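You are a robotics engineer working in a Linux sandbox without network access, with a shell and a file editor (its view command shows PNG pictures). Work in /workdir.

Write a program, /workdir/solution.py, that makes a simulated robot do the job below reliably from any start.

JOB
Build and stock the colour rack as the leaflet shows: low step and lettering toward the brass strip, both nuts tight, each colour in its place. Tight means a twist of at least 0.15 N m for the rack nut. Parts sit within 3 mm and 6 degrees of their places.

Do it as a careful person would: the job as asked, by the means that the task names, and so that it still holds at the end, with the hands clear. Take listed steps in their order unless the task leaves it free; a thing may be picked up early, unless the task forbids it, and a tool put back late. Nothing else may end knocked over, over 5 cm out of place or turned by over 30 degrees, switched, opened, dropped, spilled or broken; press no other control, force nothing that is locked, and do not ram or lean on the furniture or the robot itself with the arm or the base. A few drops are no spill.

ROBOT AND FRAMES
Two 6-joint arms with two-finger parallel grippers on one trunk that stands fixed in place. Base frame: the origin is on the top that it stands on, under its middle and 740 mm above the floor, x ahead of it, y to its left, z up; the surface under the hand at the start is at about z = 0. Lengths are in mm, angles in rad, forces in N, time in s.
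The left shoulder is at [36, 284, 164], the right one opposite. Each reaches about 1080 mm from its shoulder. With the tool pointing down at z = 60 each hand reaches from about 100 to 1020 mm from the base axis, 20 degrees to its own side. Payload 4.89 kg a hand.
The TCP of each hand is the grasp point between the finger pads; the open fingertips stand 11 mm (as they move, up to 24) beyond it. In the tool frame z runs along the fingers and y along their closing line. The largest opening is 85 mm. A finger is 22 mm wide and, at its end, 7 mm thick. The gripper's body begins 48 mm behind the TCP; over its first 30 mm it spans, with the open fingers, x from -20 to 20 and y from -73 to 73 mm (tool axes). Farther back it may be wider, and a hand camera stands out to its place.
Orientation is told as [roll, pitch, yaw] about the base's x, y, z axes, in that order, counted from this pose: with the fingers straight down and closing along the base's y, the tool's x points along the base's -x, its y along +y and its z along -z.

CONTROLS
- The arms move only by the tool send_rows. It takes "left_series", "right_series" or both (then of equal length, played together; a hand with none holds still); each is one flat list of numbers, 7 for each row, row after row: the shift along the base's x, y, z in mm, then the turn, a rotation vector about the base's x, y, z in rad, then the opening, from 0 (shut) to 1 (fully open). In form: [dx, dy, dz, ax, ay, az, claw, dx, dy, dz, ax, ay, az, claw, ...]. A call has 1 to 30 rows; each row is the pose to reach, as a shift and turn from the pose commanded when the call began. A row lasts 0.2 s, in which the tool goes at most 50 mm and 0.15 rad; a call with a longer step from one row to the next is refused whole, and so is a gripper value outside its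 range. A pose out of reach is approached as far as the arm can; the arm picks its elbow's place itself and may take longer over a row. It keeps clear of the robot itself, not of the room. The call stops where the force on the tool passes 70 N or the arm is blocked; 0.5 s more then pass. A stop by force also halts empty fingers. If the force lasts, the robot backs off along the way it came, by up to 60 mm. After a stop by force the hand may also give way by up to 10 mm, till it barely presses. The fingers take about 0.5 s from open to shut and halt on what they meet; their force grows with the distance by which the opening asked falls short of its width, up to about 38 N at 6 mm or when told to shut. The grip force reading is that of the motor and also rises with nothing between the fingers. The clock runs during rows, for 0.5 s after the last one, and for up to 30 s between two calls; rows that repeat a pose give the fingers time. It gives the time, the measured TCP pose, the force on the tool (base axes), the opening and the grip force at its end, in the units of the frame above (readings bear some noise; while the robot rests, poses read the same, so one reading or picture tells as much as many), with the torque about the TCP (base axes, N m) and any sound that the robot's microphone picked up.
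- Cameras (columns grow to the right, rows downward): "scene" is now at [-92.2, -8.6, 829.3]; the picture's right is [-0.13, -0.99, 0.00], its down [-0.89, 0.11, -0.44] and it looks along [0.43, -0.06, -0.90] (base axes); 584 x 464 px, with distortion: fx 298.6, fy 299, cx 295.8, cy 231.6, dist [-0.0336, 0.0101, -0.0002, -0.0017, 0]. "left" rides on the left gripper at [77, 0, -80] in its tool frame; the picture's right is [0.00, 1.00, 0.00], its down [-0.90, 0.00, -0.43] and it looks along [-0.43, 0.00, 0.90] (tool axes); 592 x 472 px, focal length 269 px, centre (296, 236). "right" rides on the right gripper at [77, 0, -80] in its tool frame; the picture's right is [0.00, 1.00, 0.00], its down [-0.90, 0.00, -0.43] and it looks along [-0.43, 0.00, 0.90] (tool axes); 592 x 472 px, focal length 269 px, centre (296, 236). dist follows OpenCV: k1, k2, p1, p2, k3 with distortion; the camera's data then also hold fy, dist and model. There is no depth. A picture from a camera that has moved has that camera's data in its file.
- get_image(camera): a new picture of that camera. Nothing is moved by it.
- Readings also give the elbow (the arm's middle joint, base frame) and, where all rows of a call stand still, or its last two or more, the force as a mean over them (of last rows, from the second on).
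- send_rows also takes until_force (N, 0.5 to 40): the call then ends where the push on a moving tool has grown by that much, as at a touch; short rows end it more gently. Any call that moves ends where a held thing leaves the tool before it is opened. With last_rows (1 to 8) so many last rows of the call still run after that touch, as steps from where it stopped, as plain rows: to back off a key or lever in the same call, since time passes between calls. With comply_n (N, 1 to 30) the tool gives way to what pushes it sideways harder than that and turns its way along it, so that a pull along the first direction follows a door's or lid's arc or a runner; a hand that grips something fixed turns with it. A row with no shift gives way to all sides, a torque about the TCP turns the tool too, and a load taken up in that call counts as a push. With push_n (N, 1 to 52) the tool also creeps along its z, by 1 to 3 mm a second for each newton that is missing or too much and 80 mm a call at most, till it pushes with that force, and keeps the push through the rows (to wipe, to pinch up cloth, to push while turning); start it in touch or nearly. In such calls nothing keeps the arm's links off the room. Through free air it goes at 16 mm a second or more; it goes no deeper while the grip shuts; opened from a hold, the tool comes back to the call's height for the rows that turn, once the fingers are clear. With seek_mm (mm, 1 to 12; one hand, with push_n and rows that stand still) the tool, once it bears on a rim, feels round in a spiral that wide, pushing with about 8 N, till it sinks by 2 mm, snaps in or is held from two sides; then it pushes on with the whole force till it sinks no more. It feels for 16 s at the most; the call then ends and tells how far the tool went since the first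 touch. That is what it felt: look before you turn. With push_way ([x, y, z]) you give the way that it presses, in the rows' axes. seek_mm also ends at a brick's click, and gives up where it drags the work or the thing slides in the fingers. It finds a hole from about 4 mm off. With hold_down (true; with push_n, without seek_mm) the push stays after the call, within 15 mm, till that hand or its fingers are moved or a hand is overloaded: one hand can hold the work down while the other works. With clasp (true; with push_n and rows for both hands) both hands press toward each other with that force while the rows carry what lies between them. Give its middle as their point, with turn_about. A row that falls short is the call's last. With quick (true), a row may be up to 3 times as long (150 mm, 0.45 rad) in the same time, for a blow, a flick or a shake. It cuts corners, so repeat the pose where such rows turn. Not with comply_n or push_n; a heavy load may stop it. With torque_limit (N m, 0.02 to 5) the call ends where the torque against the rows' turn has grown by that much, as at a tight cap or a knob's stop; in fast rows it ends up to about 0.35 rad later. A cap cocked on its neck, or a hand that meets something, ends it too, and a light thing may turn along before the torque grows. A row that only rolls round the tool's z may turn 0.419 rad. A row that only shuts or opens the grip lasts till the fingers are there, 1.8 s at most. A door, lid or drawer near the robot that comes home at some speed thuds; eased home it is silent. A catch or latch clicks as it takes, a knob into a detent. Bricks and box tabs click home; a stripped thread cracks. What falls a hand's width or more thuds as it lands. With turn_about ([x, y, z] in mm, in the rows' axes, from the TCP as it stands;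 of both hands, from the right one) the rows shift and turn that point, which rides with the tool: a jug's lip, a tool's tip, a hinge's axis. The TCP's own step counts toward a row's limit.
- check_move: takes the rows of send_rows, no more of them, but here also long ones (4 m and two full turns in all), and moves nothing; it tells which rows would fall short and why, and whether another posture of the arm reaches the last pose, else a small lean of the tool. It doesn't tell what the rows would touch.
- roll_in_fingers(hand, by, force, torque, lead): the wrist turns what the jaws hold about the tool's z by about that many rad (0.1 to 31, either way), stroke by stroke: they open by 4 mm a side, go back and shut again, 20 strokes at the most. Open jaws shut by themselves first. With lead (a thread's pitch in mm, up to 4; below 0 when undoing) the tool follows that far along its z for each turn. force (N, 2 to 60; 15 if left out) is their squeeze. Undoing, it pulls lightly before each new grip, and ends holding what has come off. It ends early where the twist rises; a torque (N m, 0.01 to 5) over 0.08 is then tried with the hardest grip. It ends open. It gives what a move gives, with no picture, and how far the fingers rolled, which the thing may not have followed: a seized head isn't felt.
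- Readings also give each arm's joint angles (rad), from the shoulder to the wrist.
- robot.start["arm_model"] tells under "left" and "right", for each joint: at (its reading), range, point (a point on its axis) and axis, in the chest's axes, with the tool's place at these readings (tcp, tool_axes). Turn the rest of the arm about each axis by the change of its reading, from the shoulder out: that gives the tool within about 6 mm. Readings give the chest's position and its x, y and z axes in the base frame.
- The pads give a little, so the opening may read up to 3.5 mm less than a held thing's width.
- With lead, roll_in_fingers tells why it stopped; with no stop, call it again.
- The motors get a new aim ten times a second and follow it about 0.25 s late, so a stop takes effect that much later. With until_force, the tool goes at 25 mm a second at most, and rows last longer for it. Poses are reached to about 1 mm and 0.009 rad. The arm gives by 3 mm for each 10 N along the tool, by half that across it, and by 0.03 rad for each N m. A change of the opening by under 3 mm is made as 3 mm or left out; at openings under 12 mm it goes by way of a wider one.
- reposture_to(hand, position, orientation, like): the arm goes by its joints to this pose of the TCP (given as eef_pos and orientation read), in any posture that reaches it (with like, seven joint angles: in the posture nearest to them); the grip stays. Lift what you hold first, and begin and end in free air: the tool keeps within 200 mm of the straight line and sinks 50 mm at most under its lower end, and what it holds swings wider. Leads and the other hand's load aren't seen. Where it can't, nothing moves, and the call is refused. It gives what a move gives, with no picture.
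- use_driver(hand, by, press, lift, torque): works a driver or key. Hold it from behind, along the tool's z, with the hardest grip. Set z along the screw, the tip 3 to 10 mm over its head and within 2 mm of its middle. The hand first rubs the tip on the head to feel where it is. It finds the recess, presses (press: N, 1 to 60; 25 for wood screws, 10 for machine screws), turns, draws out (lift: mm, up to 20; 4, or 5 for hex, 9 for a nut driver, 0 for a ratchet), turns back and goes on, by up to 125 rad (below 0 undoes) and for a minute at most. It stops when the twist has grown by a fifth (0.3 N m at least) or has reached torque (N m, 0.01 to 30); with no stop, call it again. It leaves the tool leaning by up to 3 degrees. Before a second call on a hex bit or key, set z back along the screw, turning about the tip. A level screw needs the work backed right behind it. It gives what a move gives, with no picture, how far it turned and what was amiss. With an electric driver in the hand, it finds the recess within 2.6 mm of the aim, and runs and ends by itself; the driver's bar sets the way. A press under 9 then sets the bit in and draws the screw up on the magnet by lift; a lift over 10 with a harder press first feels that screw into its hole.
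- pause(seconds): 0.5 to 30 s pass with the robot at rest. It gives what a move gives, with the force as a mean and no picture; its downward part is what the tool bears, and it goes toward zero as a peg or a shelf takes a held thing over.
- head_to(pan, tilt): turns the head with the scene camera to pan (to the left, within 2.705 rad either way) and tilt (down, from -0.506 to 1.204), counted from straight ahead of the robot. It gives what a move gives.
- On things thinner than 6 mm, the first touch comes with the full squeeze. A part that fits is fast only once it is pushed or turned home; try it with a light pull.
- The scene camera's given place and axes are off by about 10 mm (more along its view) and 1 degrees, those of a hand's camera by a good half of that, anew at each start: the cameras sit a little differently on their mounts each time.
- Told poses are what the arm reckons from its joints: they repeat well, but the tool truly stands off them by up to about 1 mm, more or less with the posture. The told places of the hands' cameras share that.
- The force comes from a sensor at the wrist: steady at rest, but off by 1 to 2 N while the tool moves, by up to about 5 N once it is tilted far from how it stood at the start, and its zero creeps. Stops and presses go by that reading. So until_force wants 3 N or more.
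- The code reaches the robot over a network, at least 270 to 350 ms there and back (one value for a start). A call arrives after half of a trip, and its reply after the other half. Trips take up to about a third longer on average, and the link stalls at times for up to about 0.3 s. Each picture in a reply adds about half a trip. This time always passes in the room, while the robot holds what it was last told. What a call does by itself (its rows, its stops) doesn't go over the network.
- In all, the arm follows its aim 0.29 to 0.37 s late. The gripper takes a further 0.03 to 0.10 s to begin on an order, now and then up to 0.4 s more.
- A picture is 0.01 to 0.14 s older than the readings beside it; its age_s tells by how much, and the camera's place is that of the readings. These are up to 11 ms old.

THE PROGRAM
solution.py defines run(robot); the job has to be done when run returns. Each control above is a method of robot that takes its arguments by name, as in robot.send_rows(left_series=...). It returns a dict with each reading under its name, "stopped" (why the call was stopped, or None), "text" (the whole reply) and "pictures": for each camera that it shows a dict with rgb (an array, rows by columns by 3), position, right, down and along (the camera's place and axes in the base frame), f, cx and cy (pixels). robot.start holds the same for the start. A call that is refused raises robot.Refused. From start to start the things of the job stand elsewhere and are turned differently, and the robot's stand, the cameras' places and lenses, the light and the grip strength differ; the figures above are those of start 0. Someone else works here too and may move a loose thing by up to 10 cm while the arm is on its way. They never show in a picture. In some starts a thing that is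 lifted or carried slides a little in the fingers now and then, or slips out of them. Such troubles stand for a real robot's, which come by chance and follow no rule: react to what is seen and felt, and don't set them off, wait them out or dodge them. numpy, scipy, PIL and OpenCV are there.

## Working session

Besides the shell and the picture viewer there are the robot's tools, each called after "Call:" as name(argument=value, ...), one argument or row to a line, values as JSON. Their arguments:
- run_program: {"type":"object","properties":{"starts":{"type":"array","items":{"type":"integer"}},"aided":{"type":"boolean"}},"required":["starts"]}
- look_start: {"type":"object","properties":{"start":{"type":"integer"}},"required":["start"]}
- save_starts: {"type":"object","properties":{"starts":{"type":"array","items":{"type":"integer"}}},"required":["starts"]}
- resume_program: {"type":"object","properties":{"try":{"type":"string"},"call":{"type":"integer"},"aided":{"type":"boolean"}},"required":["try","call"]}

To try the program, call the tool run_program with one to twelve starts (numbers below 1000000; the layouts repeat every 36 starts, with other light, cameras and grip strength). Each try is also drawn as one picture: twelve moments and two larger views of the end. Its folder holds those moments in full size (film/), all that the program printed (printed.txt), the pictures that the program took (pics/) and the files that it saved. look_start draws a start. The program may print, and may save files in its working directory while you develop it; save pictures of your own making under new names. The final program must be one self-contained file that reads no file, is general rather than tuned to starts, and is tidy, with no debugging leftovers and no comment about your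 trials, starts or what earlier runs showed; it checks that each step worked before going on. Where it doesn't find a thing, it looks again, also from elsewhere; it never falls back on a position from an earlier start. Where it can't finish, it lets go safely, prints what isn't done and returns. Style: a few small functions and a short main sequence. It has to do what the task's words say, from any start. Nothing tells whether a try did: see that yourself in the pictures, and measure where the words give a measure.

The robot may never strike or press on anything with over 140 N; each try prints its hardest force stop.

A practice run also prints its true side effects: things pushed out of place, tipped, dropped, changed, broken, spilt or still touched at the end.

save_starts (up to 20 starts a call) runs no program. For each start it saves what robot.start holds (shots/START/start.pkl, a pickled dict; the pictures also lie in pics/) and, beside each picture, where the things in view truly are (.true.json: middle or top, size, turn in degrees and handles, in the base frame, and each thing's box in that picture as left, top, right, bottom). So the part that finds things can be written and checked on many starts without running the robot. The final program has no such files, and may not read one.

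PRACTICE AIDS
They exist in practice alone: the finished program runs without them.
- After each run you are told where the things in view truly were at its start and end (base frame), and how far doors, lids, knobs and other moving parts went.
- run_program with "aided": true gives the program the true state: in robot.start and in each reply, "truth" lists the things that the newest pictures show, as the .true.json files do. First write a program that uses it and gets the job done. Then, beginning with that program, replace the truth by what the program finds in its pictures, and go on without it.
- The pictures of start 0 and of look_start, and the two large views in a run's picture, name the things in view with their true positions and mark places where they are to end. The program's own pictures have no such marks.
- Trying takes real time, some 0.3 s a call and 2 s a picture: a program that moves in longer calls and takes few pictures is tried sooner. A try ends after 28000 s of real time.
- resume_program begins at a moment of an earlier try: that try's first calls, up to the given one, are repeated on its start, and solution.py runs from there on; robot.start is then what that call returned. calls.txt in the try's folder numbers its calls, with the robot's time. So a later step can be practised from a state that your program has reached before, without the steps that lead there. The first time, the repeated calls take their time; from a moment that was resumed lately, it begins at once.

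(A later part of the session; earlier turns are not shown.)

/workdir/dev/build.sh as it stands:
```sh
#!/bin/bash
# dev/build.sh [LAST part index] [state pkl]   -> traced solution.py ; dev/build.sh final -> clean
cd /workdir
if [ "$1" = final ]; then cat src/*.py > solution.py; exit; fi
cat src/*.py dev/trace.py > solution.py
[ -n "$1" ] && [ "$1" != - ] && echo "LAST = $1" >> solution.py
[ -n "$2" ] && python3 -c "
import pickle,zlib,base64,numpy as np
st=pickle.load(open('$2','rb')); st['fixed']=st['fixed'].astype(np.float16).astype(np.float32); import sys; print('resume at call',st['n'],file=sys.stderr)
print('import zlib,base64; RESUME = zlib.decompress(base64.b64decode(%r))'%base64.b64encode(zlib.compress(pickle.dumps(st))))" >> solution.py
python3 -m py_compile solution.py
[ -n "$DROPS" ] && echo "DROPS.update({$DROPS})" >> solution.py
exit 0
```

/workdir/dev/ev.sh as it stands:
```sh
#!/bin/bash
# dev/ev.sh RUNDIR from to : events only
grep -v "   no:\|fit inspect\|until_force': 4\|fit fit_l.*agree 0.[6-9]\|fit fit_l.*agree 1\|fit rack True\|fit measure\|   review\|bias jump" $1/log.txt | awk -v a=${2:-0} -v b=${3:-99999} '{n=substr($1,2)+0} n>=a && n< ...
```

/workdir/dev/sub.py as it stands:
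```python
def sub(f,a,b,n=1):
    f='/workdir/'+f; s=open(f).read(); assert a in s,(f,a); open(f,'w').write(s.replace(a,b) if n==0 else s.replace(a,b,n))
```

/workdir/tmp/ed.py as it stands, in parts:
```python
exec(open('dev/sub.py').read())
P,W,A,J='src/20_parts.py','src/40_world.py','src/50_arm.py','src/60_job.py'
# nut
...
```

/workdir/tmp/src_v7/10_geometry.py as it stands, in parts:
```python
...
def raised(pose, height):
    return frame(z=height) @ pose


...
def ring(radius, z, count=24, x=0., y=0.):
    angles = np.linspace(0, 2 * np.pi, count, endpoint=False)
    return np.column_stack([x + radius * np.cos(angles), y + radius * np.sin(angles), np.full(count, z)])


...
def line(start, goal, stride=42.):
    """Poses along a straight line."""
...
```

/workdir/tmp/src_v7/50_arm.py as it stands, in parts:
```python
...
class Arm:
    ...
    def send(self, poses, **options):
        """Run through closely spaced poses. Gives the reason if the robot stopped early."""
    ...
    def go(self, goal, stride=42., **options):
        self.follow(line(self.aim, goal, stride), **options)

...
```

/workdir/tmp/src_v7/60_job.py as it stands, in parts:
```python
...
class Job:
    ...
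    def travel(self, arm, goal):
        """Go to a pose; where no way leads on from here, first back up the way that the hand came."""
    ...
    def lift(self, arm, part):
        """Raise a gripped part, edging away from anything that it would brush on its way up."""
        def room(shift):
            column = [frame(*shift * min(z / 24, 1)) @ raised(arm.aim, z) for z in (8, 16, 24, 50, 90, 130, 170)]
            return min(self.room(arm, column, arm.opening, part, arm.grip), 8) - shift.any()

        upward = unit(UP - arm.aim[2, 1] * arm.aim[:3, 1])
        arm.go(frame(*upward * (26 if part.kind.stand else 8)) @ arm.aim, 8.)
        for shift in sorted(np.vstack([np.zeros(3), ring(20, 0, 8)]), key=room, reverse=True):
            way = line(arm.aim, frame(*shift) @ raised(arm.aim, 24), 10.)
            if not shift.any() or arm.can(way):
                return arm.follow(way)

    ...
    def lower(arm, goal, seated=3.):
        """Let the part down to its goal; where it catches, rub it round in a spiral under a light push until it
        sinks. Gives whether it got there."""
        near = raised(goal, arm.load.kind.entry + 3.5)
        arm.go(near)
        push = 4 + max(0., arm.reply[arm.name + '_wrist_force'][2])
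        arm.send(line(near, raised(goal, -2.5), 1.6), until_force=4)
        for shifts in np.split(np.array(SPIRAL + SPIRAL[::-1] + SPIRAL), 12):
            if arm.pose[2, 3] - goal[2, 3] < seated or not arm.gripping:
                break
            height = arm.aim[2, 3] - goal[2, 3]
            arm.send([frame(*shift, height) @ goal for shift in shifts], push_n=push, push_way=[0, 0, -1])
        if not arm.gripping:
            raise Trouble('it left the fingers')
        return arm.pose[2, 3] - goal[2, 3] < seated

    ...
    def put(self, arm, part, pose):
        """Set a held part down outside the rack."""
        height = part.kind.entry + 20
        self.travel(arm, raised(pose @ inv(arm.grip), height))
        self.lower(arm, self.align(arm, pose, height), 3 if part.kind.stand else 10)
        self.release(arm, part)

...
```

```bash
cd /workdir && python3 - <<'EOF'
exec(open('dev/sub.py').read())
J='src/60_job.py'
sub(J,"""arm.grip), 8) - shift.any()""","""arm.grip), 8) - np.linalg.norm(shift) / 20""")
sub(J,"""np.vstack([np.zeros(3), ring(20, 0, 8)])""","""np.vstack([np.zeros(3), ring(20, 0, 8), ring(45, 0, 8)])""")
sub(J,"""for z in (8, 16, 24, 50, 90, 130, 170)]""","""for z in (5, 10, 16, 24, 50, 90, 130, 170)]""")
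EOF
awk 'length>120' src/*.py; W=175 dev/ev.sh runs/050_start44 140 760 | grep -v "picked\|roll_in\|seated\|fit fit_held.*agree [01].[6-90]" | grep -B6 -A8 "!!" | head -60
```

```text
[144 312s] ==== part 2 shelf
[147 322s] plan right hand [ 344.84 -463.08 24.09 0. 0. 0.02] w 44 goal [ 353.32 -251.62 62.64 0. 0. -1.62]
[155 332s] send_rows {} z 33.6 F [0.4, 0.5, 0.4] open 35.3 row 3 the held thing left the tool {} 
[155 332s] !! lift the right hand did not arrive: row 3 the held thing left the tool
[167 352s] find back board False (array([ 521.68, -601.93, 68.98]), 'tilt 0.03')
[167 352s] find shelf True (array([ 345.63, -467.07, 5.5 ]), 'tilt 0.00')
[169 367s] LOOKED shelf [ 345.63 -467.07 5.5 ] tilt 0 truth (167, [345.0, -467.0, 6.0], 1.0, 0)
[173 382s] plan right hand [ 345.63 -467.07 24.09 -0. 0. -3.12] w 44 goal [ 353.32 -251.62 62.64 0. 0. -1.62]
[189 407s] HELD 0.92 [-0.74 -0.14 -3.22 -0. 0.01 0. ]
[195 418s] CATCH [ 0.31 0.03 10.72] F [0.3, 0.6, -1.4] M [-0.1, 0.09, -0.04]
[196 420s] RUB [-1.79 0.13 7.92] F [1.1, 0.8, -1.8] M [-0.09, 0.14, -0.02]
[197 422s] RUB [-0.19 -0.17 2.82] F [-6.7, -0.5, 0.2] M [0.0, 0.26, -0.29]
--
[376 1102s] HELD 0.70 [-2.04 0. -5.89 0. -0. 0. ]
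[378 1107s] lower: True calls 2 [-0.05 0.72 1.61] F [0.9, 0.4, 0.6]
[382 1112s] ==== part 9 orange bottle
[385 1126s] plan right hand [116.47 69.95 66.65 0. 0. 0. ] w 17.5 goal [ 447.67 -232.34 166.32 0. 0. -0.06]
[397 1145s] fit fit_held orange bottle right agree 0.24 [-0.97 0.11 -0.37] [0. 0. 0.]
[397 1145s] HELD 0.29 [ -1.72 0. -18.51 0. -0.03 0. ]
[397 1145s] !! measure it is not seen in the fingers
[401 1156s] off course right [0.22 1.66 9.4 ] F [-1.2, 0.7, 22.8] bias [ 0.92 -0.34 0.25]
[401 1156s] !! put the right hand did not arrive: out of reach
[402 1158s] CATCH [-0.28 0.86 17.9 ] F [0.1, -0.1, -0.6] M [-0.01, 0.0, -0.02]
[413 1176s] find orange bottle True (array([115.3 , 74.54, 34. ]), 'tilt 0.00')
[427 1217s] LOOKED orange bottle [115.26 74.71 34. ] tilt 0 truth (123, [116.0, 71.0, 34.0], -168.0, 0)
[431 1240s] plan right hand [115.26 74.71 66.65 0. -0. 1.07] w 17.5 goal [ 447.58 -232.68 166.34 0. 0. -0.05]
[445 1264s] lower: True calls 2 [-0.15 -0.17 0.74] F [0.1, 0.0, 0.7]
[449 1269s] ==== part 10 green bottle
[452 1283s] plan right hand [ 199.74 -201.72 66.65 0. 0. 0. ] w 17.5 goal [ 445.11 -282.45 166.47 0. 0. -0.05]
[466 1304s] lower: True calls 2 [0.28 0.19 0.07] F [0.6, 0.2, 0.5]
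--
[622 1627s] ==== part 18 silver pot
[625 1641s] plan left hand [283.6 118.81 32.94 0. 0. 0. ] w 30 goal [ 351.29 -276.59 76.94 0. 0. -0.05]
[639 1662s] lower: True calls 2 [ 0.2 0.28 -0.13] F [0.8, -0.4, 0.4]
[643 1667s] ==== part 19 teal pot
[646 1679s] plan left hand [ 269.03 -216.23 32.94 0. 0. 0. ] w 30 goal [ 348.73 -326.53 76.77 0. 0. -0.05]
[649 1681s] fit fit_level teal pot left agree 0.00 [0. 0. 0.] [0. 0. 0.]
[649 1681s] !! pick it is not where it was seen
[666 1724s] find teal pot True (array([ 246.98, -267.92, 13. ]), 'tilt 0.00')
[684 1785s] LOOKED teal pot [ 246.65 -267.7 13. ] tilt 0 truth (680, [246.0, -267.0, 13.0], -118.0, 0)
[689 1811s] plan left hand [ 246.65 -267.7 32.94 -0. 0. 0.05] w 30 goal [ 348.73 -326.53 76.77 0. 0. -0.05]
[703 1830s] lower: True calls 2 [-0.12 -0.49 -1.06] F [0.8, 0.0, -0.1]
```

```bash
cd /workdir && python3 - <<'EOF'
exec(open('dev/sub.py').read())
J='src/60_job.py'
sub(J,"""        arm.go(near)
        push =""","""        arm.send(line(arm.aim, near, 5.) + [near], until_force=8)
        push =""")
sub(J,"""        arm.send(line(near, raised(goal, -2.5), 1.6), until_force=4)""","""        arm.send(line(arm.aim, raised(goal, -2.5), 1.6), until_force=4)""")
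sub(J,"""        height = part.kind.entry + 20
        self.travel(arm, raised(pose @""","""        height = part.kind.entry + 35
        self.travel(arm, raised(pose @""")
EOF
for r in runs/0[2-5]*_start*; do [ -f $r/log.txt ] && awk -v r=${r:5} '/==== part/{p=$5" "$6" "$7} / plan /{pl=$0; sub(/.*hand \[ */,"",pl); split(pl,a," "); z0=a[3]; n++} /send_rows.*left the tool/{s=$0; sub(/.* z /,"",s); split(s,b," "); printf "%s %s dz=%d; ", r,p,b[1]-z0}' $r/log.txt; done; echo; grep -l "survey" runs/0[2-5]*_start*/log.txt | wc -l
```

```text
021_start1 0 side  dz=31; 023_start1 0 side  dz=32; 025_start2 6 nut  dz=134; 032_start1 2 shelf  dz=233; 033_start1 2 shelf  dz=235; 033_start1 2 shelf  dz=250; 034_start1 2 shelf  dz=32; 038_start10 2 shelf  dz=241; 038_start14 5 nut  dz=31; 038_start15 12 black jar dz=90; 038_start17 4 shelf  dz=32; 038_start17 4 shelf  dz=235; 038_start17 4 shelf  dz=159; 038_start18 3 shelf  dz=239; 038_start19 3 shelf  dz=32; 048_start14 3 shelf  dz=31; 048_start14 5 nut  dz=31; 048_start18 14 purple jar dz=150; 048_start20 6 nut  dz=63; 049_start14 10 green bottle dz=149; 050_start37 6 nut  dz=134; 050_start44 2 shelf  dz=9; 050_start46 10 green bottle dz=207; 050_start47 6 nut  dz=31; 050_start47 12 black jar dz=91; 
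49
```

```bash
cd /workdir && DROPS="1:.45,9:.6,13:.8,17:.7" dev/build.sh - && tail -1 solution.py
```

```text
DROPS.update({1:.45,9:.6,13:.8,17:.7})
```

Call:
run_program(
  starts=[53,54,55,56,57,58],
  aided=true,
)

```text
start 53: the program ran to its end; ended at 2827 s after 1085 calls; force stops 0; side effects: none; picture: runs/051_start53/film.png
truly, at the start (base frame, mm): marble plinth middle [405.0, -71.0, 9.0], turned -98.0 degrees; stepped side middle [363.0, 170.0, 62.0], turned -85.0 degrees; stepped side middle [367.0, 118.0, 62.0], turned -85.0 degrees; rack shelf middle [297.0, -270.0, 6.0], turned -2.0 degrees; rack shelf middle [353.0, -334.0, 6.0], turned 0.0 degrees; rack shelf middle [275.0, -421.0, 6.0], turned -2.0 degrees; back board middle [565.0, -350.0, 69.0], turned -94.0 degrees; gold glitter pot middle [120.0, -11.0, 13.0], turned -139.0 degrees; pink glitter pot middle [264.0, 21.0, 13.0], turned -170.0 degrees; silver glitter pot middle [168.0, -77.0, 13.0], turned -26.0 degrees; teal glitter pot middle [130.0, -181.0, 13.0], turned -80.0 degrees; black powder jar middle [44.0, 130.0, 21.0], turned 3.0 degrees; beige powder jar middle [209.0, 93.0, 21.0], turned 34.0 degrees; purple powder jar middle [235.0, 310.0, 21.0], turned 4.0 degrees; yellow powder jar middle [178.0, 178.0, 21.0], turned -111.0 degrees; red lacquer bottle middle [252.0, 251.0, 34.0], turned 0.0 degrees
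truly, at the end (base frame, mm): marble plinth middle [405.0, -71.0, 9.0], turned -98.0 degrees; stepped side middle [423.0, 41.0, 64.0], turned -98.0 degrees; stepped side middle [391.0, -185.0, 64.0], turned -98.0 degrees; rack shelf middle [350.0, -63.0, 44.0], turned -98.0 degrees; rack shelf middle [398.0, -70.0, 72.0], turned -98.0 degrees; rack shelf middle [444.0, -78.0, 99.0], turned 82.0 degrees; back board middle [477.0, -82.0, 139.0], turned -98.0 degrees; gold glitter pot middle [361.0, 12.0, 56.0], turned 33.0 degrees; pink glitter pot middle [353.0, -37.0, 56.0], turned 11.0 degrees; silver glitter pot middle [347.0, -88.0, 56.0], turned -34.0 degrees; teal glitter pot middle [340.0, -137.0, 56.0], turned -88.0 degrees; black powder jar middle [410.0, 3.0, 92.0], turned 4.0 degrees; beige powder jar middle [401.0, -45.0, 92.0], turned 37.0 degrees; purple powder jar middle [394.0, -95.0, 92.0], turned -3.0 degrees; yellow powder jar middle [388.0, -144.0, 92.0], turned -109.0 degrees; red lacquer bottle middle [454.0, -4.0, 133.0], turned -7.0 degrees
The side: dropped on purpose.
The orange bottle: dropped on purpose.
The beige jar: dropped on purpose.
The pink pot: dropped on purpose.
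The rack is built and stocked.

start 54: the program ran to its end; ended at 2318 s after 935 calls; force stops 0; side effects: none; picture: runs/051_start54/film.png
truly, at the start (base frame, mm): marble plinth middle [409.0, -160.0, 9.0], turned -85.0 degrees; stepped side middle [335.0, 86.0, 62.0], turned -84.0 degrees; stepped side middle [341.0, 34.0, 62.0], turned -84.0 degrees; rack shelf middle [388.0, -350.0, 6.0], turned -4.0 degrees; rack shelf middle [269.0, -431.0, 6.0], turned -175.0 degrees; rack shelf middle [362.0, -534.0, 6.0], turned 3.0 degrees; back board middle [651.0, -395.0, 69.0], turned -88.0 degrees; gold glitter pot middle [154.0, -19.0, 13.0], turned -130.0 degrees; pink glitter pot middle [174.0, -248.0, 13.0], turned 64.0 degrees; silver glitter pot middle [260.0, -280.0, 13.0], turned 67.0 degrees; teal glitter pot middle [109.0, -287.0, 13.0], turned -116.0 degrees; black powder jar middle [429.0, 185.0, 21.0], turned -72.0 degrees; beige powder jar middle [252.0, -109.0, 21.0], turned -80.0 degrees; purple powder jar middle [198.0, 314.0, 21.0], turned 69.0 degrees; yellow powder jar middle [143.0, 230.0, 21.0], turned -89.0 degrees; red lacquer bottle middle [359.0, 151.0, 34.0], turned 10.0 degrees
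truly, at the end (base frame, mm): marble plinth middle [409.0, -160.0, 9.0], turned -85.0 degrees; stepped side middle [402.0, -46.0, 64.0], turned -85.0 degrees; stepped side middle [421.0, -273.0, 64.0], turned -86.0 degrees; rack shelf middle [354.0, -164.0, 44.0], turned 95.0 degrees; rack shelf middle [449.0, -158.0, 99.0], turned -85.0 degrees; rack shelf middle [401.0, -161.0, 72.0], turned 95.0 degrees; back board middle [482.0, -154.0, 139.0], turned -85.0 degrees; gold glitter pot middle [347.0, -90.0, 56.0], turned 55.0 degrees; pink glitter pot middle [351.0, -140.0, 56.0], turned -12.0 degrees; silver glitter pot middle [356.0, -190.0, 56.0], turned 72.0 degrees; teal glitter pot middle [359.0, -240.0, 56.0], turned -21.0 degrees; black powder jar middle [395.0, -85.0, 92.0], turned -67.0 degrees; beige powder jar middle [399.0, -136.0, 92.0], turned -64.0 degrees; purple powder jar middle [403.0, -185.0, 92.0], turned 51.0 degrees; yellow powder jar middle [408.0, -235.0, 92.0], turned -85.0 degrees; red lacquer bottle middle [442.0, -83.0, 133.0], turned 15.0 degrees
The side: dropped on purpose.
The orange bottle: dropped on purpose.
The beige jar: dropped on purpose.
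The pink pot: dropped on purpose.
The rack is built and stocked.

start 55: the program ran to its end; ended at 1354 s after 563 calls; force stops 0; side effects: none; picture: runs/051_start55/film.png
truly, at the start (base frame, mm): marble plinth middle [407.0, 35.0, 9.0], turned -92.0 degrees; stepped side middle [298.0, 280.0, 62.0], turned -94.0 degrees; stepped side middle [295.0, 229.0, 62.0], turned -94.0 degrees; rack shelf middle [335.0, -189.0, 6.0], turned 19.0 degrees; rack shelf middle [342.0, -422.0, 6.0], turned -24.0 degrees; rack shelf middle [379.0, -306.0, 6.0], turned -2.0 degrees; back board middle [637.0, -193.0, 69.0], turned -117.0 degrees; gold glitter pot middle [161.0, -80.0, 13.0], turned 125.0 degrees; pink glitter pot middle [264.0, -53.0, 13.0], turned -72.0 degrees; silver glitter pot middle [217.0, 81.0, 13.0], turned 138.0 degrees; teal glitter pot middle [173.0, -14.0, 13.0], turned 117.0 degrees; black powder jar middle [140.0, 176.0, 21.0], turned 67.0 degrees; purple powder jar middle [335.0, 362.0, 21.0], turned -96.0 degrees; yellow powder jar middle [233.0, 350.0, 21.0], turned -98.0 degrees; orange lacquer bottle middle [325.0, 431.0, 34.0], turned 132.0 degrees; green lacquer bottle middle [469.0, 428.0, 34.0], turned 63.0 degrees
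truly, at the end (base frame, mm): marble plinth middle [407.0, 35.0, 9.0], turned -92.0 degrees; stepped side middle [375.0, 228.0, 19.0], turned -4.0 degrees; stepped side middle [412.0, 144.0, 64.0], turned -92.0 degrees; rack shelf middle [335.0, -189.0, 6.0], turned 19.0 degrees; rack shelf middle [342.0, -422.0, 6.0], turned -24.0 degrees; rack shelf middle [379.0, -306.0, 6.0], turned -2.0 degrees; back board middle [637.0, -193.0, 69.0], turned -117.0 degrees; gold glitter pot middle [161.0, -80.0, 13.0], turned 125.0 degrees; pink glitter pot middle [264.0, -53.0, 13.0], turned -72.0 degrees; silver glitter pot middle [217.0, 81.0, 13.0], turned 138.0 degrees; teal glitter pot middle [173.0, -14.0, 13.0], turned 117.0 degrees; black powder jar middle [140.0, 176.0, 21.0], turned 67.0 degrees; beige powder jar middle [116.0, 274.0, 21.0], turned 113.0 degrees; purple powder jar middle [335.0, 362.0, 21.0], turned -96.0 degrees; yellow powder jar middle [233.0, 350.0, 21.0], turned -98.0 degrees; red lacquer bottle middle [213.0, 413.0, 34.0], turned -118.0 degrees
The side: dropped on purpose.
The side: it is not where it was seen.
The side: it is not where it was seen.
The side: it is not where it was seen.
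The side: the fingers closed to 0 mm.
The side: it is out of reach.
The side: it is out of reach.
The side: it is out of reach.
The side: it is out of reach.
The side: it is out of reach.
The side: it is not where it was seen.
The side: it is out of reach.
Stopped: the rack cannot be built without the side.
Not in the rack: side, shelf, shelf, shelf, nut, nut, back board, red bottle, orange bottle, green bottle, blue bottle, black jar, beige jar, purple jar, yellow jar, gold pot, pink pot, silver pot, teal pot

start 56: the program ran to its end; ended at 1731 s after 679 calls; force stops 0; side effects: none; picture: runs/051_start56/film.png
truly, at the start (base frame, mm): marble plinth middle [387.0, -76.0, 9.0], turned -95.0 degrees; stepped side middle [340.0, 167.0, 62.0], turned -85.0 degrees; stepped side middle [345.0, 115.0, 62.0], turned -85.0 degrees; rack shelf middle [374.0, -261.0, 6.0], turned -2.0 degrees; rack shelf middle [296.0, -349.0, 6.0], turned 3.0 degrees; rack shelf middle [276.0, -486.0, 6.0], turned 3.0 degrees; back board middle [598.0, -337.0, 69.0], turned -66.0 degrees; gold glitter pot middle [234.0, -39.0, 13.0], turned -141.0 degrees; pink glitter pot middle [124.0, 91.0, 13.0], turned -40.0 degrees; silver glitter pot middle [250.0, -166.0, 13.0], turned 159.0 degrees; teal glitter pot middle [124.0, -62.0, 13.0], turned 152.0 degrees; black powder jar middle [181.0, 189.0, 21.0], turned 67.0 degrees; beige powder jar middle [516.0, 324.0, 21.0], turned -118.0 degrees; purple powder jar middle [219.0, 267.0, 21.0], turned -21.0 degrees; red lacquer bottle middle [327.0, 250.0, 34.0], turned -83.0 degrees; orange lacquer bottle middle [106.0, 251.0, 34.0], turned 125.0 degrees
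truly, at the end (base frame, mm): marble plinth middle [387.0, -76.0, 9.0], turned -95.0 degrees; stepped side middle [401.0, 43.0, 64.0], turned -95.0 degrees; stepped side middle [375.0, 29.0, 72.0], turned -90.0 degrees; rack shelf middle [374.0, -261.0, 6.0], turned -2.0 degrees; rack shelf middle [296.0, -349.0, 6.0], turned 3.0 degrees; rack shelf middle [276.0, -486.0, 6.0], turned 3.0 degrees; back board middle [598.0, -337.0, 69.0], turned -66.0 degrees; gold glitter pot middle [234.0, -39.0, 13.0], turned -141.0 degrees; pink glitter pot middle [124.0, 91.0, 13.0], turned -40.0 degrees; silver glitter pot middle [250.0, -166.0, 13.0], turned 159.0 degrees; teal glitter pot middle [124.0, -62.0, 13.0], turned 152.0 degrees; black powder jar middle [181.0, 189.0, 21.0], turned 67.0 degrees; beige powder jar middle [516.0, 324.0, 21.0], turned -118.0 degrees; purple powder jar middle [219.0, 267.0, 21.0], turned -21.0 degrees; yellow powder jar middle [231.0, 371.0, 21.0], turned 0.0 degrees; red lacquer bottle middle [327.0, 250.0, 34.0], turned -83.0 degrees
The side: dropped on purpose.
The side: it is out of reach.
The side: it is out of reach.
The side: it is not where it was seen.
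The side: it is out of reach.
The side: it is not where it was seen.
The side: it is not where it was seen.
The side: it is not where it was seen.
The side: it is not where it was seen.
The side: it is not where it was seen.
The side: it is out of reach.
The side: it is not where it was seen.
Stopped: the rack cannot be built without the side.
Not in the rack: side, shelf, shelf, shelf, nut, nut, back board, red bottle, orange bottle, green bottle, blue bottle, black jar, beige jar, purple jar, yellow jar, gold pot, pink pot, silver pot, teal pot

start 57: the program ran to its end; ended at 2709 s after 1191 calls; force stops 0; side effects: none; picture: runs/051_start57/film.png
truly, at the start (base frame, mm): marble plinth middle [362.0, -99.0, 9.0], turned -94.0 degrees; stepped side middle [289.0, 131.0, 62.0], turned -90.0 degrees; stepped side middle [289.0, 79.0, 62.0], turned -90.0 degrees; rack shelf middle [236.0, -299.0, 6.0], turned 2.0 degrees; rack shelf middle [371.0, -364.0, 6.0], turned 1.0 degrees; rack shelf middle [291.0, -477.0, 6.0], turned -157.0 degrees; back board middle [554.0, -380.0, 69.0], turned -99.0 degrees; gold glitter pot middle [219.0, -104.0, 13.0], turned 124.0 degrees; pink glitter pot middle [216.0, -214.0, 13.0], turned 99.0 degrees; silver glitter pot middle [156.0, -166.0, 13.0], turned 6.0 degrees; teal glitter pot middle [159.0, 148.0, 13.0], turned 83.0 degrees; black powder jar middle [315.0, 244.0, 21.0], turned -146.0 degrees; beige powder jar middle [156.0, -44.0, 21.0], turned 35.0 degrees; purple powder jar middle [75.0, -73.0, 21.0], turned -45.0 degrees; yellow powder jar middle [418.0, 130.0, 21.0], turned -21.0 degrees; red lacquer bottle middle [283.0, 324.0, 34.0], turned -133.0 degrees
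truly, at the end (base frame, mm): marble plinth middle [362.0, -99.0, 9.0], turned -94.0 degrees; stepped side middle [333.0, -11.0, 21.0], turned -103.0 degrees; stepped side middle [356.0, -212.0, 64.0], turned -95.0 degrees; rack shelf middle [308.0, -94.0, 37.0], turned 86.0 degrees; rack shelf middle [355.0, -99.0, 52.0], turned -95.0 degrees; rack shelf middle [291.0, -477.0, 6.0], turned -157.0 degrees; back board middle [554.0, -380.0, 69.0], turned -99.0 degrees; gold glitter pot middle [219.0, -104.0, 13.0], turned 124.0 degrees; pink glitter pot middle [216.0, -214.0, 13.0], turned 99.0 degrees; silver glitter pot middle [156.0, -166.0, 13.0], turned 6.0 degrees; teal glitter pot middle [159.0, 148.0, 13.0], turned 83.0 degrees; black powder jar middle [315.0, 244.0, 21.0], turned -146.0 degrees; beige powder jar middle [156.0, -44.0, 21.0], turned 35.0 degrees; purple powder jar middle [75.0, -73.0, 21.0], turned -45.0 degrees; yellow powder jar middle [418.0, 130.0, 21.0], turned -21.0 degrees; red lacquer bottle middle [283.0, 324.0, 34.0], turned -133.0 degrees
The side: dropped on purpose.
The side: it is not where it was seen.
The side: it is not where it was seen.
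The side: the rack is not where it was seen.
The shelf: the rack is not where it was seen.
The shelf: the rack is not where it was seen.
The shelf: it does not sit in its place.
The shelf: it does not sit in its place.
The shelf: the rack is not where it was seen.
The shelf: the rack is not where it was seen.
The shelf: the rack is not where it was seen.
The shelf: it does not sit in its place.
The shelf: it does not sit in its place.
The shelf: it does not sit in its place.
The shelf: it does not sit in its place.
The shelf: it does not sit in its place.
The shelf: it does not sit in its place.
The shelf: it does not sit in its place.
Stopped: the rack cannot be built without the shelf.
Not in the rack: shelf, shelf, nut, nut, back board, red bottle, orange bottle, green bottle, blue bottle, black jar, beige jar, purple jar, yellow jar, gold pot, pink pot, silver pot, teal pot

start 58: the program ran to its end; ended at 2869 s after 1154 calls; force stops 0; side effects: none; picture: runs/051_start58/film.png
truly, at the start (base frame, mm): marble plinth middle [368.0, -98.0, 9.0], turned -90.0 degrees; stepped side middle [286.0, 153.0, 62.0], turned -92.0 degrees; stepped side middle [284.0, 101.0, 62.0], turned -92.0 degrees; rack shelf middle [286.0, -305.0, 6.0], turned -5.0 degrees; rack shelf middle [303.0, -388.0, 6.0], turned -4.0 degrees; rack shelf middle [330.0, -511.0, 6.0], turned 23.0 degrees; back board middle [536.0, -360.0, 69.0], turned -116.0 degrees; gold glitter pot middle [129.0, 21.0, 13.0], turned 124.0 degrees; pink glitter pot middle [238.0, -38.0, 13.0], turned 90.0 degrees; silver glitter pot middle [184.0, -155.0, 13.0], turned 50.0 degrees; teal glitter pot middle [145.0, 82.0, 13.0], turned 166.0 degrees; black powder jar middle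 [341.0, 219.0, 21.0], turned 68.0 degrees; beige powder jar middle [94.0, 266.0, 21.0], turned -126.0 degrees; purple powder jar middle [118.0, 168.0, 21.0], turned -121.0 degrees; yellow powder jar middle [54.0, 67.0, 21.0], turned -21.0 degrees; red lacquer bottle middle [429.0, 199.0, 34.0], turned -60.0 degrees
truly, at the end (base frame, mm): marble plinth middle [365.0, -98.0, 9.0], turned -91.0 degrees; stepped side middle [366.0, -211.0, 64.0], turned -91.0 degrees; stepped side middle [369.0, 16.0, 64.0], turned -91.0 degrees; rack shelf middle [311.0, -97.0, 44.0], turned -91.0 degrees; rack shelf middle [358.0, -98.0, 72.0], turned 89.0 degrees; rack shelf middle [405.0, -99.0, 99.0], turned 90.0 degrees; back board middle [438.0, -99.0, 139.0], turned -91.0 degrees; gold glitter pot middle [311.0, -22.0, 56.0], turned -102.0 degrees; pink glitter pot middle [310.0, -72.0, 56.0], turned 87.0 degrees; silver glitter pot middle [310.0, -122.0, 56.0], turned 50.0 degrees; teal glitter pot middle [309.0, -172.0, 56.0], turned -172.0 degrees; black powder jar middle [360.0, -22.0, 92.0], turned 66.0 degrees; beige powder jar middle [357.0, -72.0, 92.0], turned 163.0 degrees; purple powder jar middle [357.0, -122.0, 92.0], turned -122.0 degrees; yellow powder jar middle [356.0, -172.0, 92.0], turned 90.0 degrees; red lacquer bottle middle [404.0, -24.0, 133.0], turned -61.0 degrees
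The side: dropped on purpose.
The side: it is not where it was seen.
The shelf: it is not where it was seen.
The nut: it holds its side at the wrong distance for the back board.
The nut: it holds its side at the wrong distance for the back board.
The nut: it holds its side at the wrong distance for the back board.
The orange bottle: dropped on purpose.
The orange bottle: it does not sit in its place.
The beige jar: dropped on purpose.
The pink pot: dropped on purpose.
The rack is built and stocked.
```

```bash
cd /workdir; wc -l src/*.py
```

```text
  129 src/10_geometry.py
  272 src/20_parts.py
  269 src/30_vision.py
  298 src/40_world.py
  197 src/50_arm.py
  566 src/60_job.py
 1731 total
```

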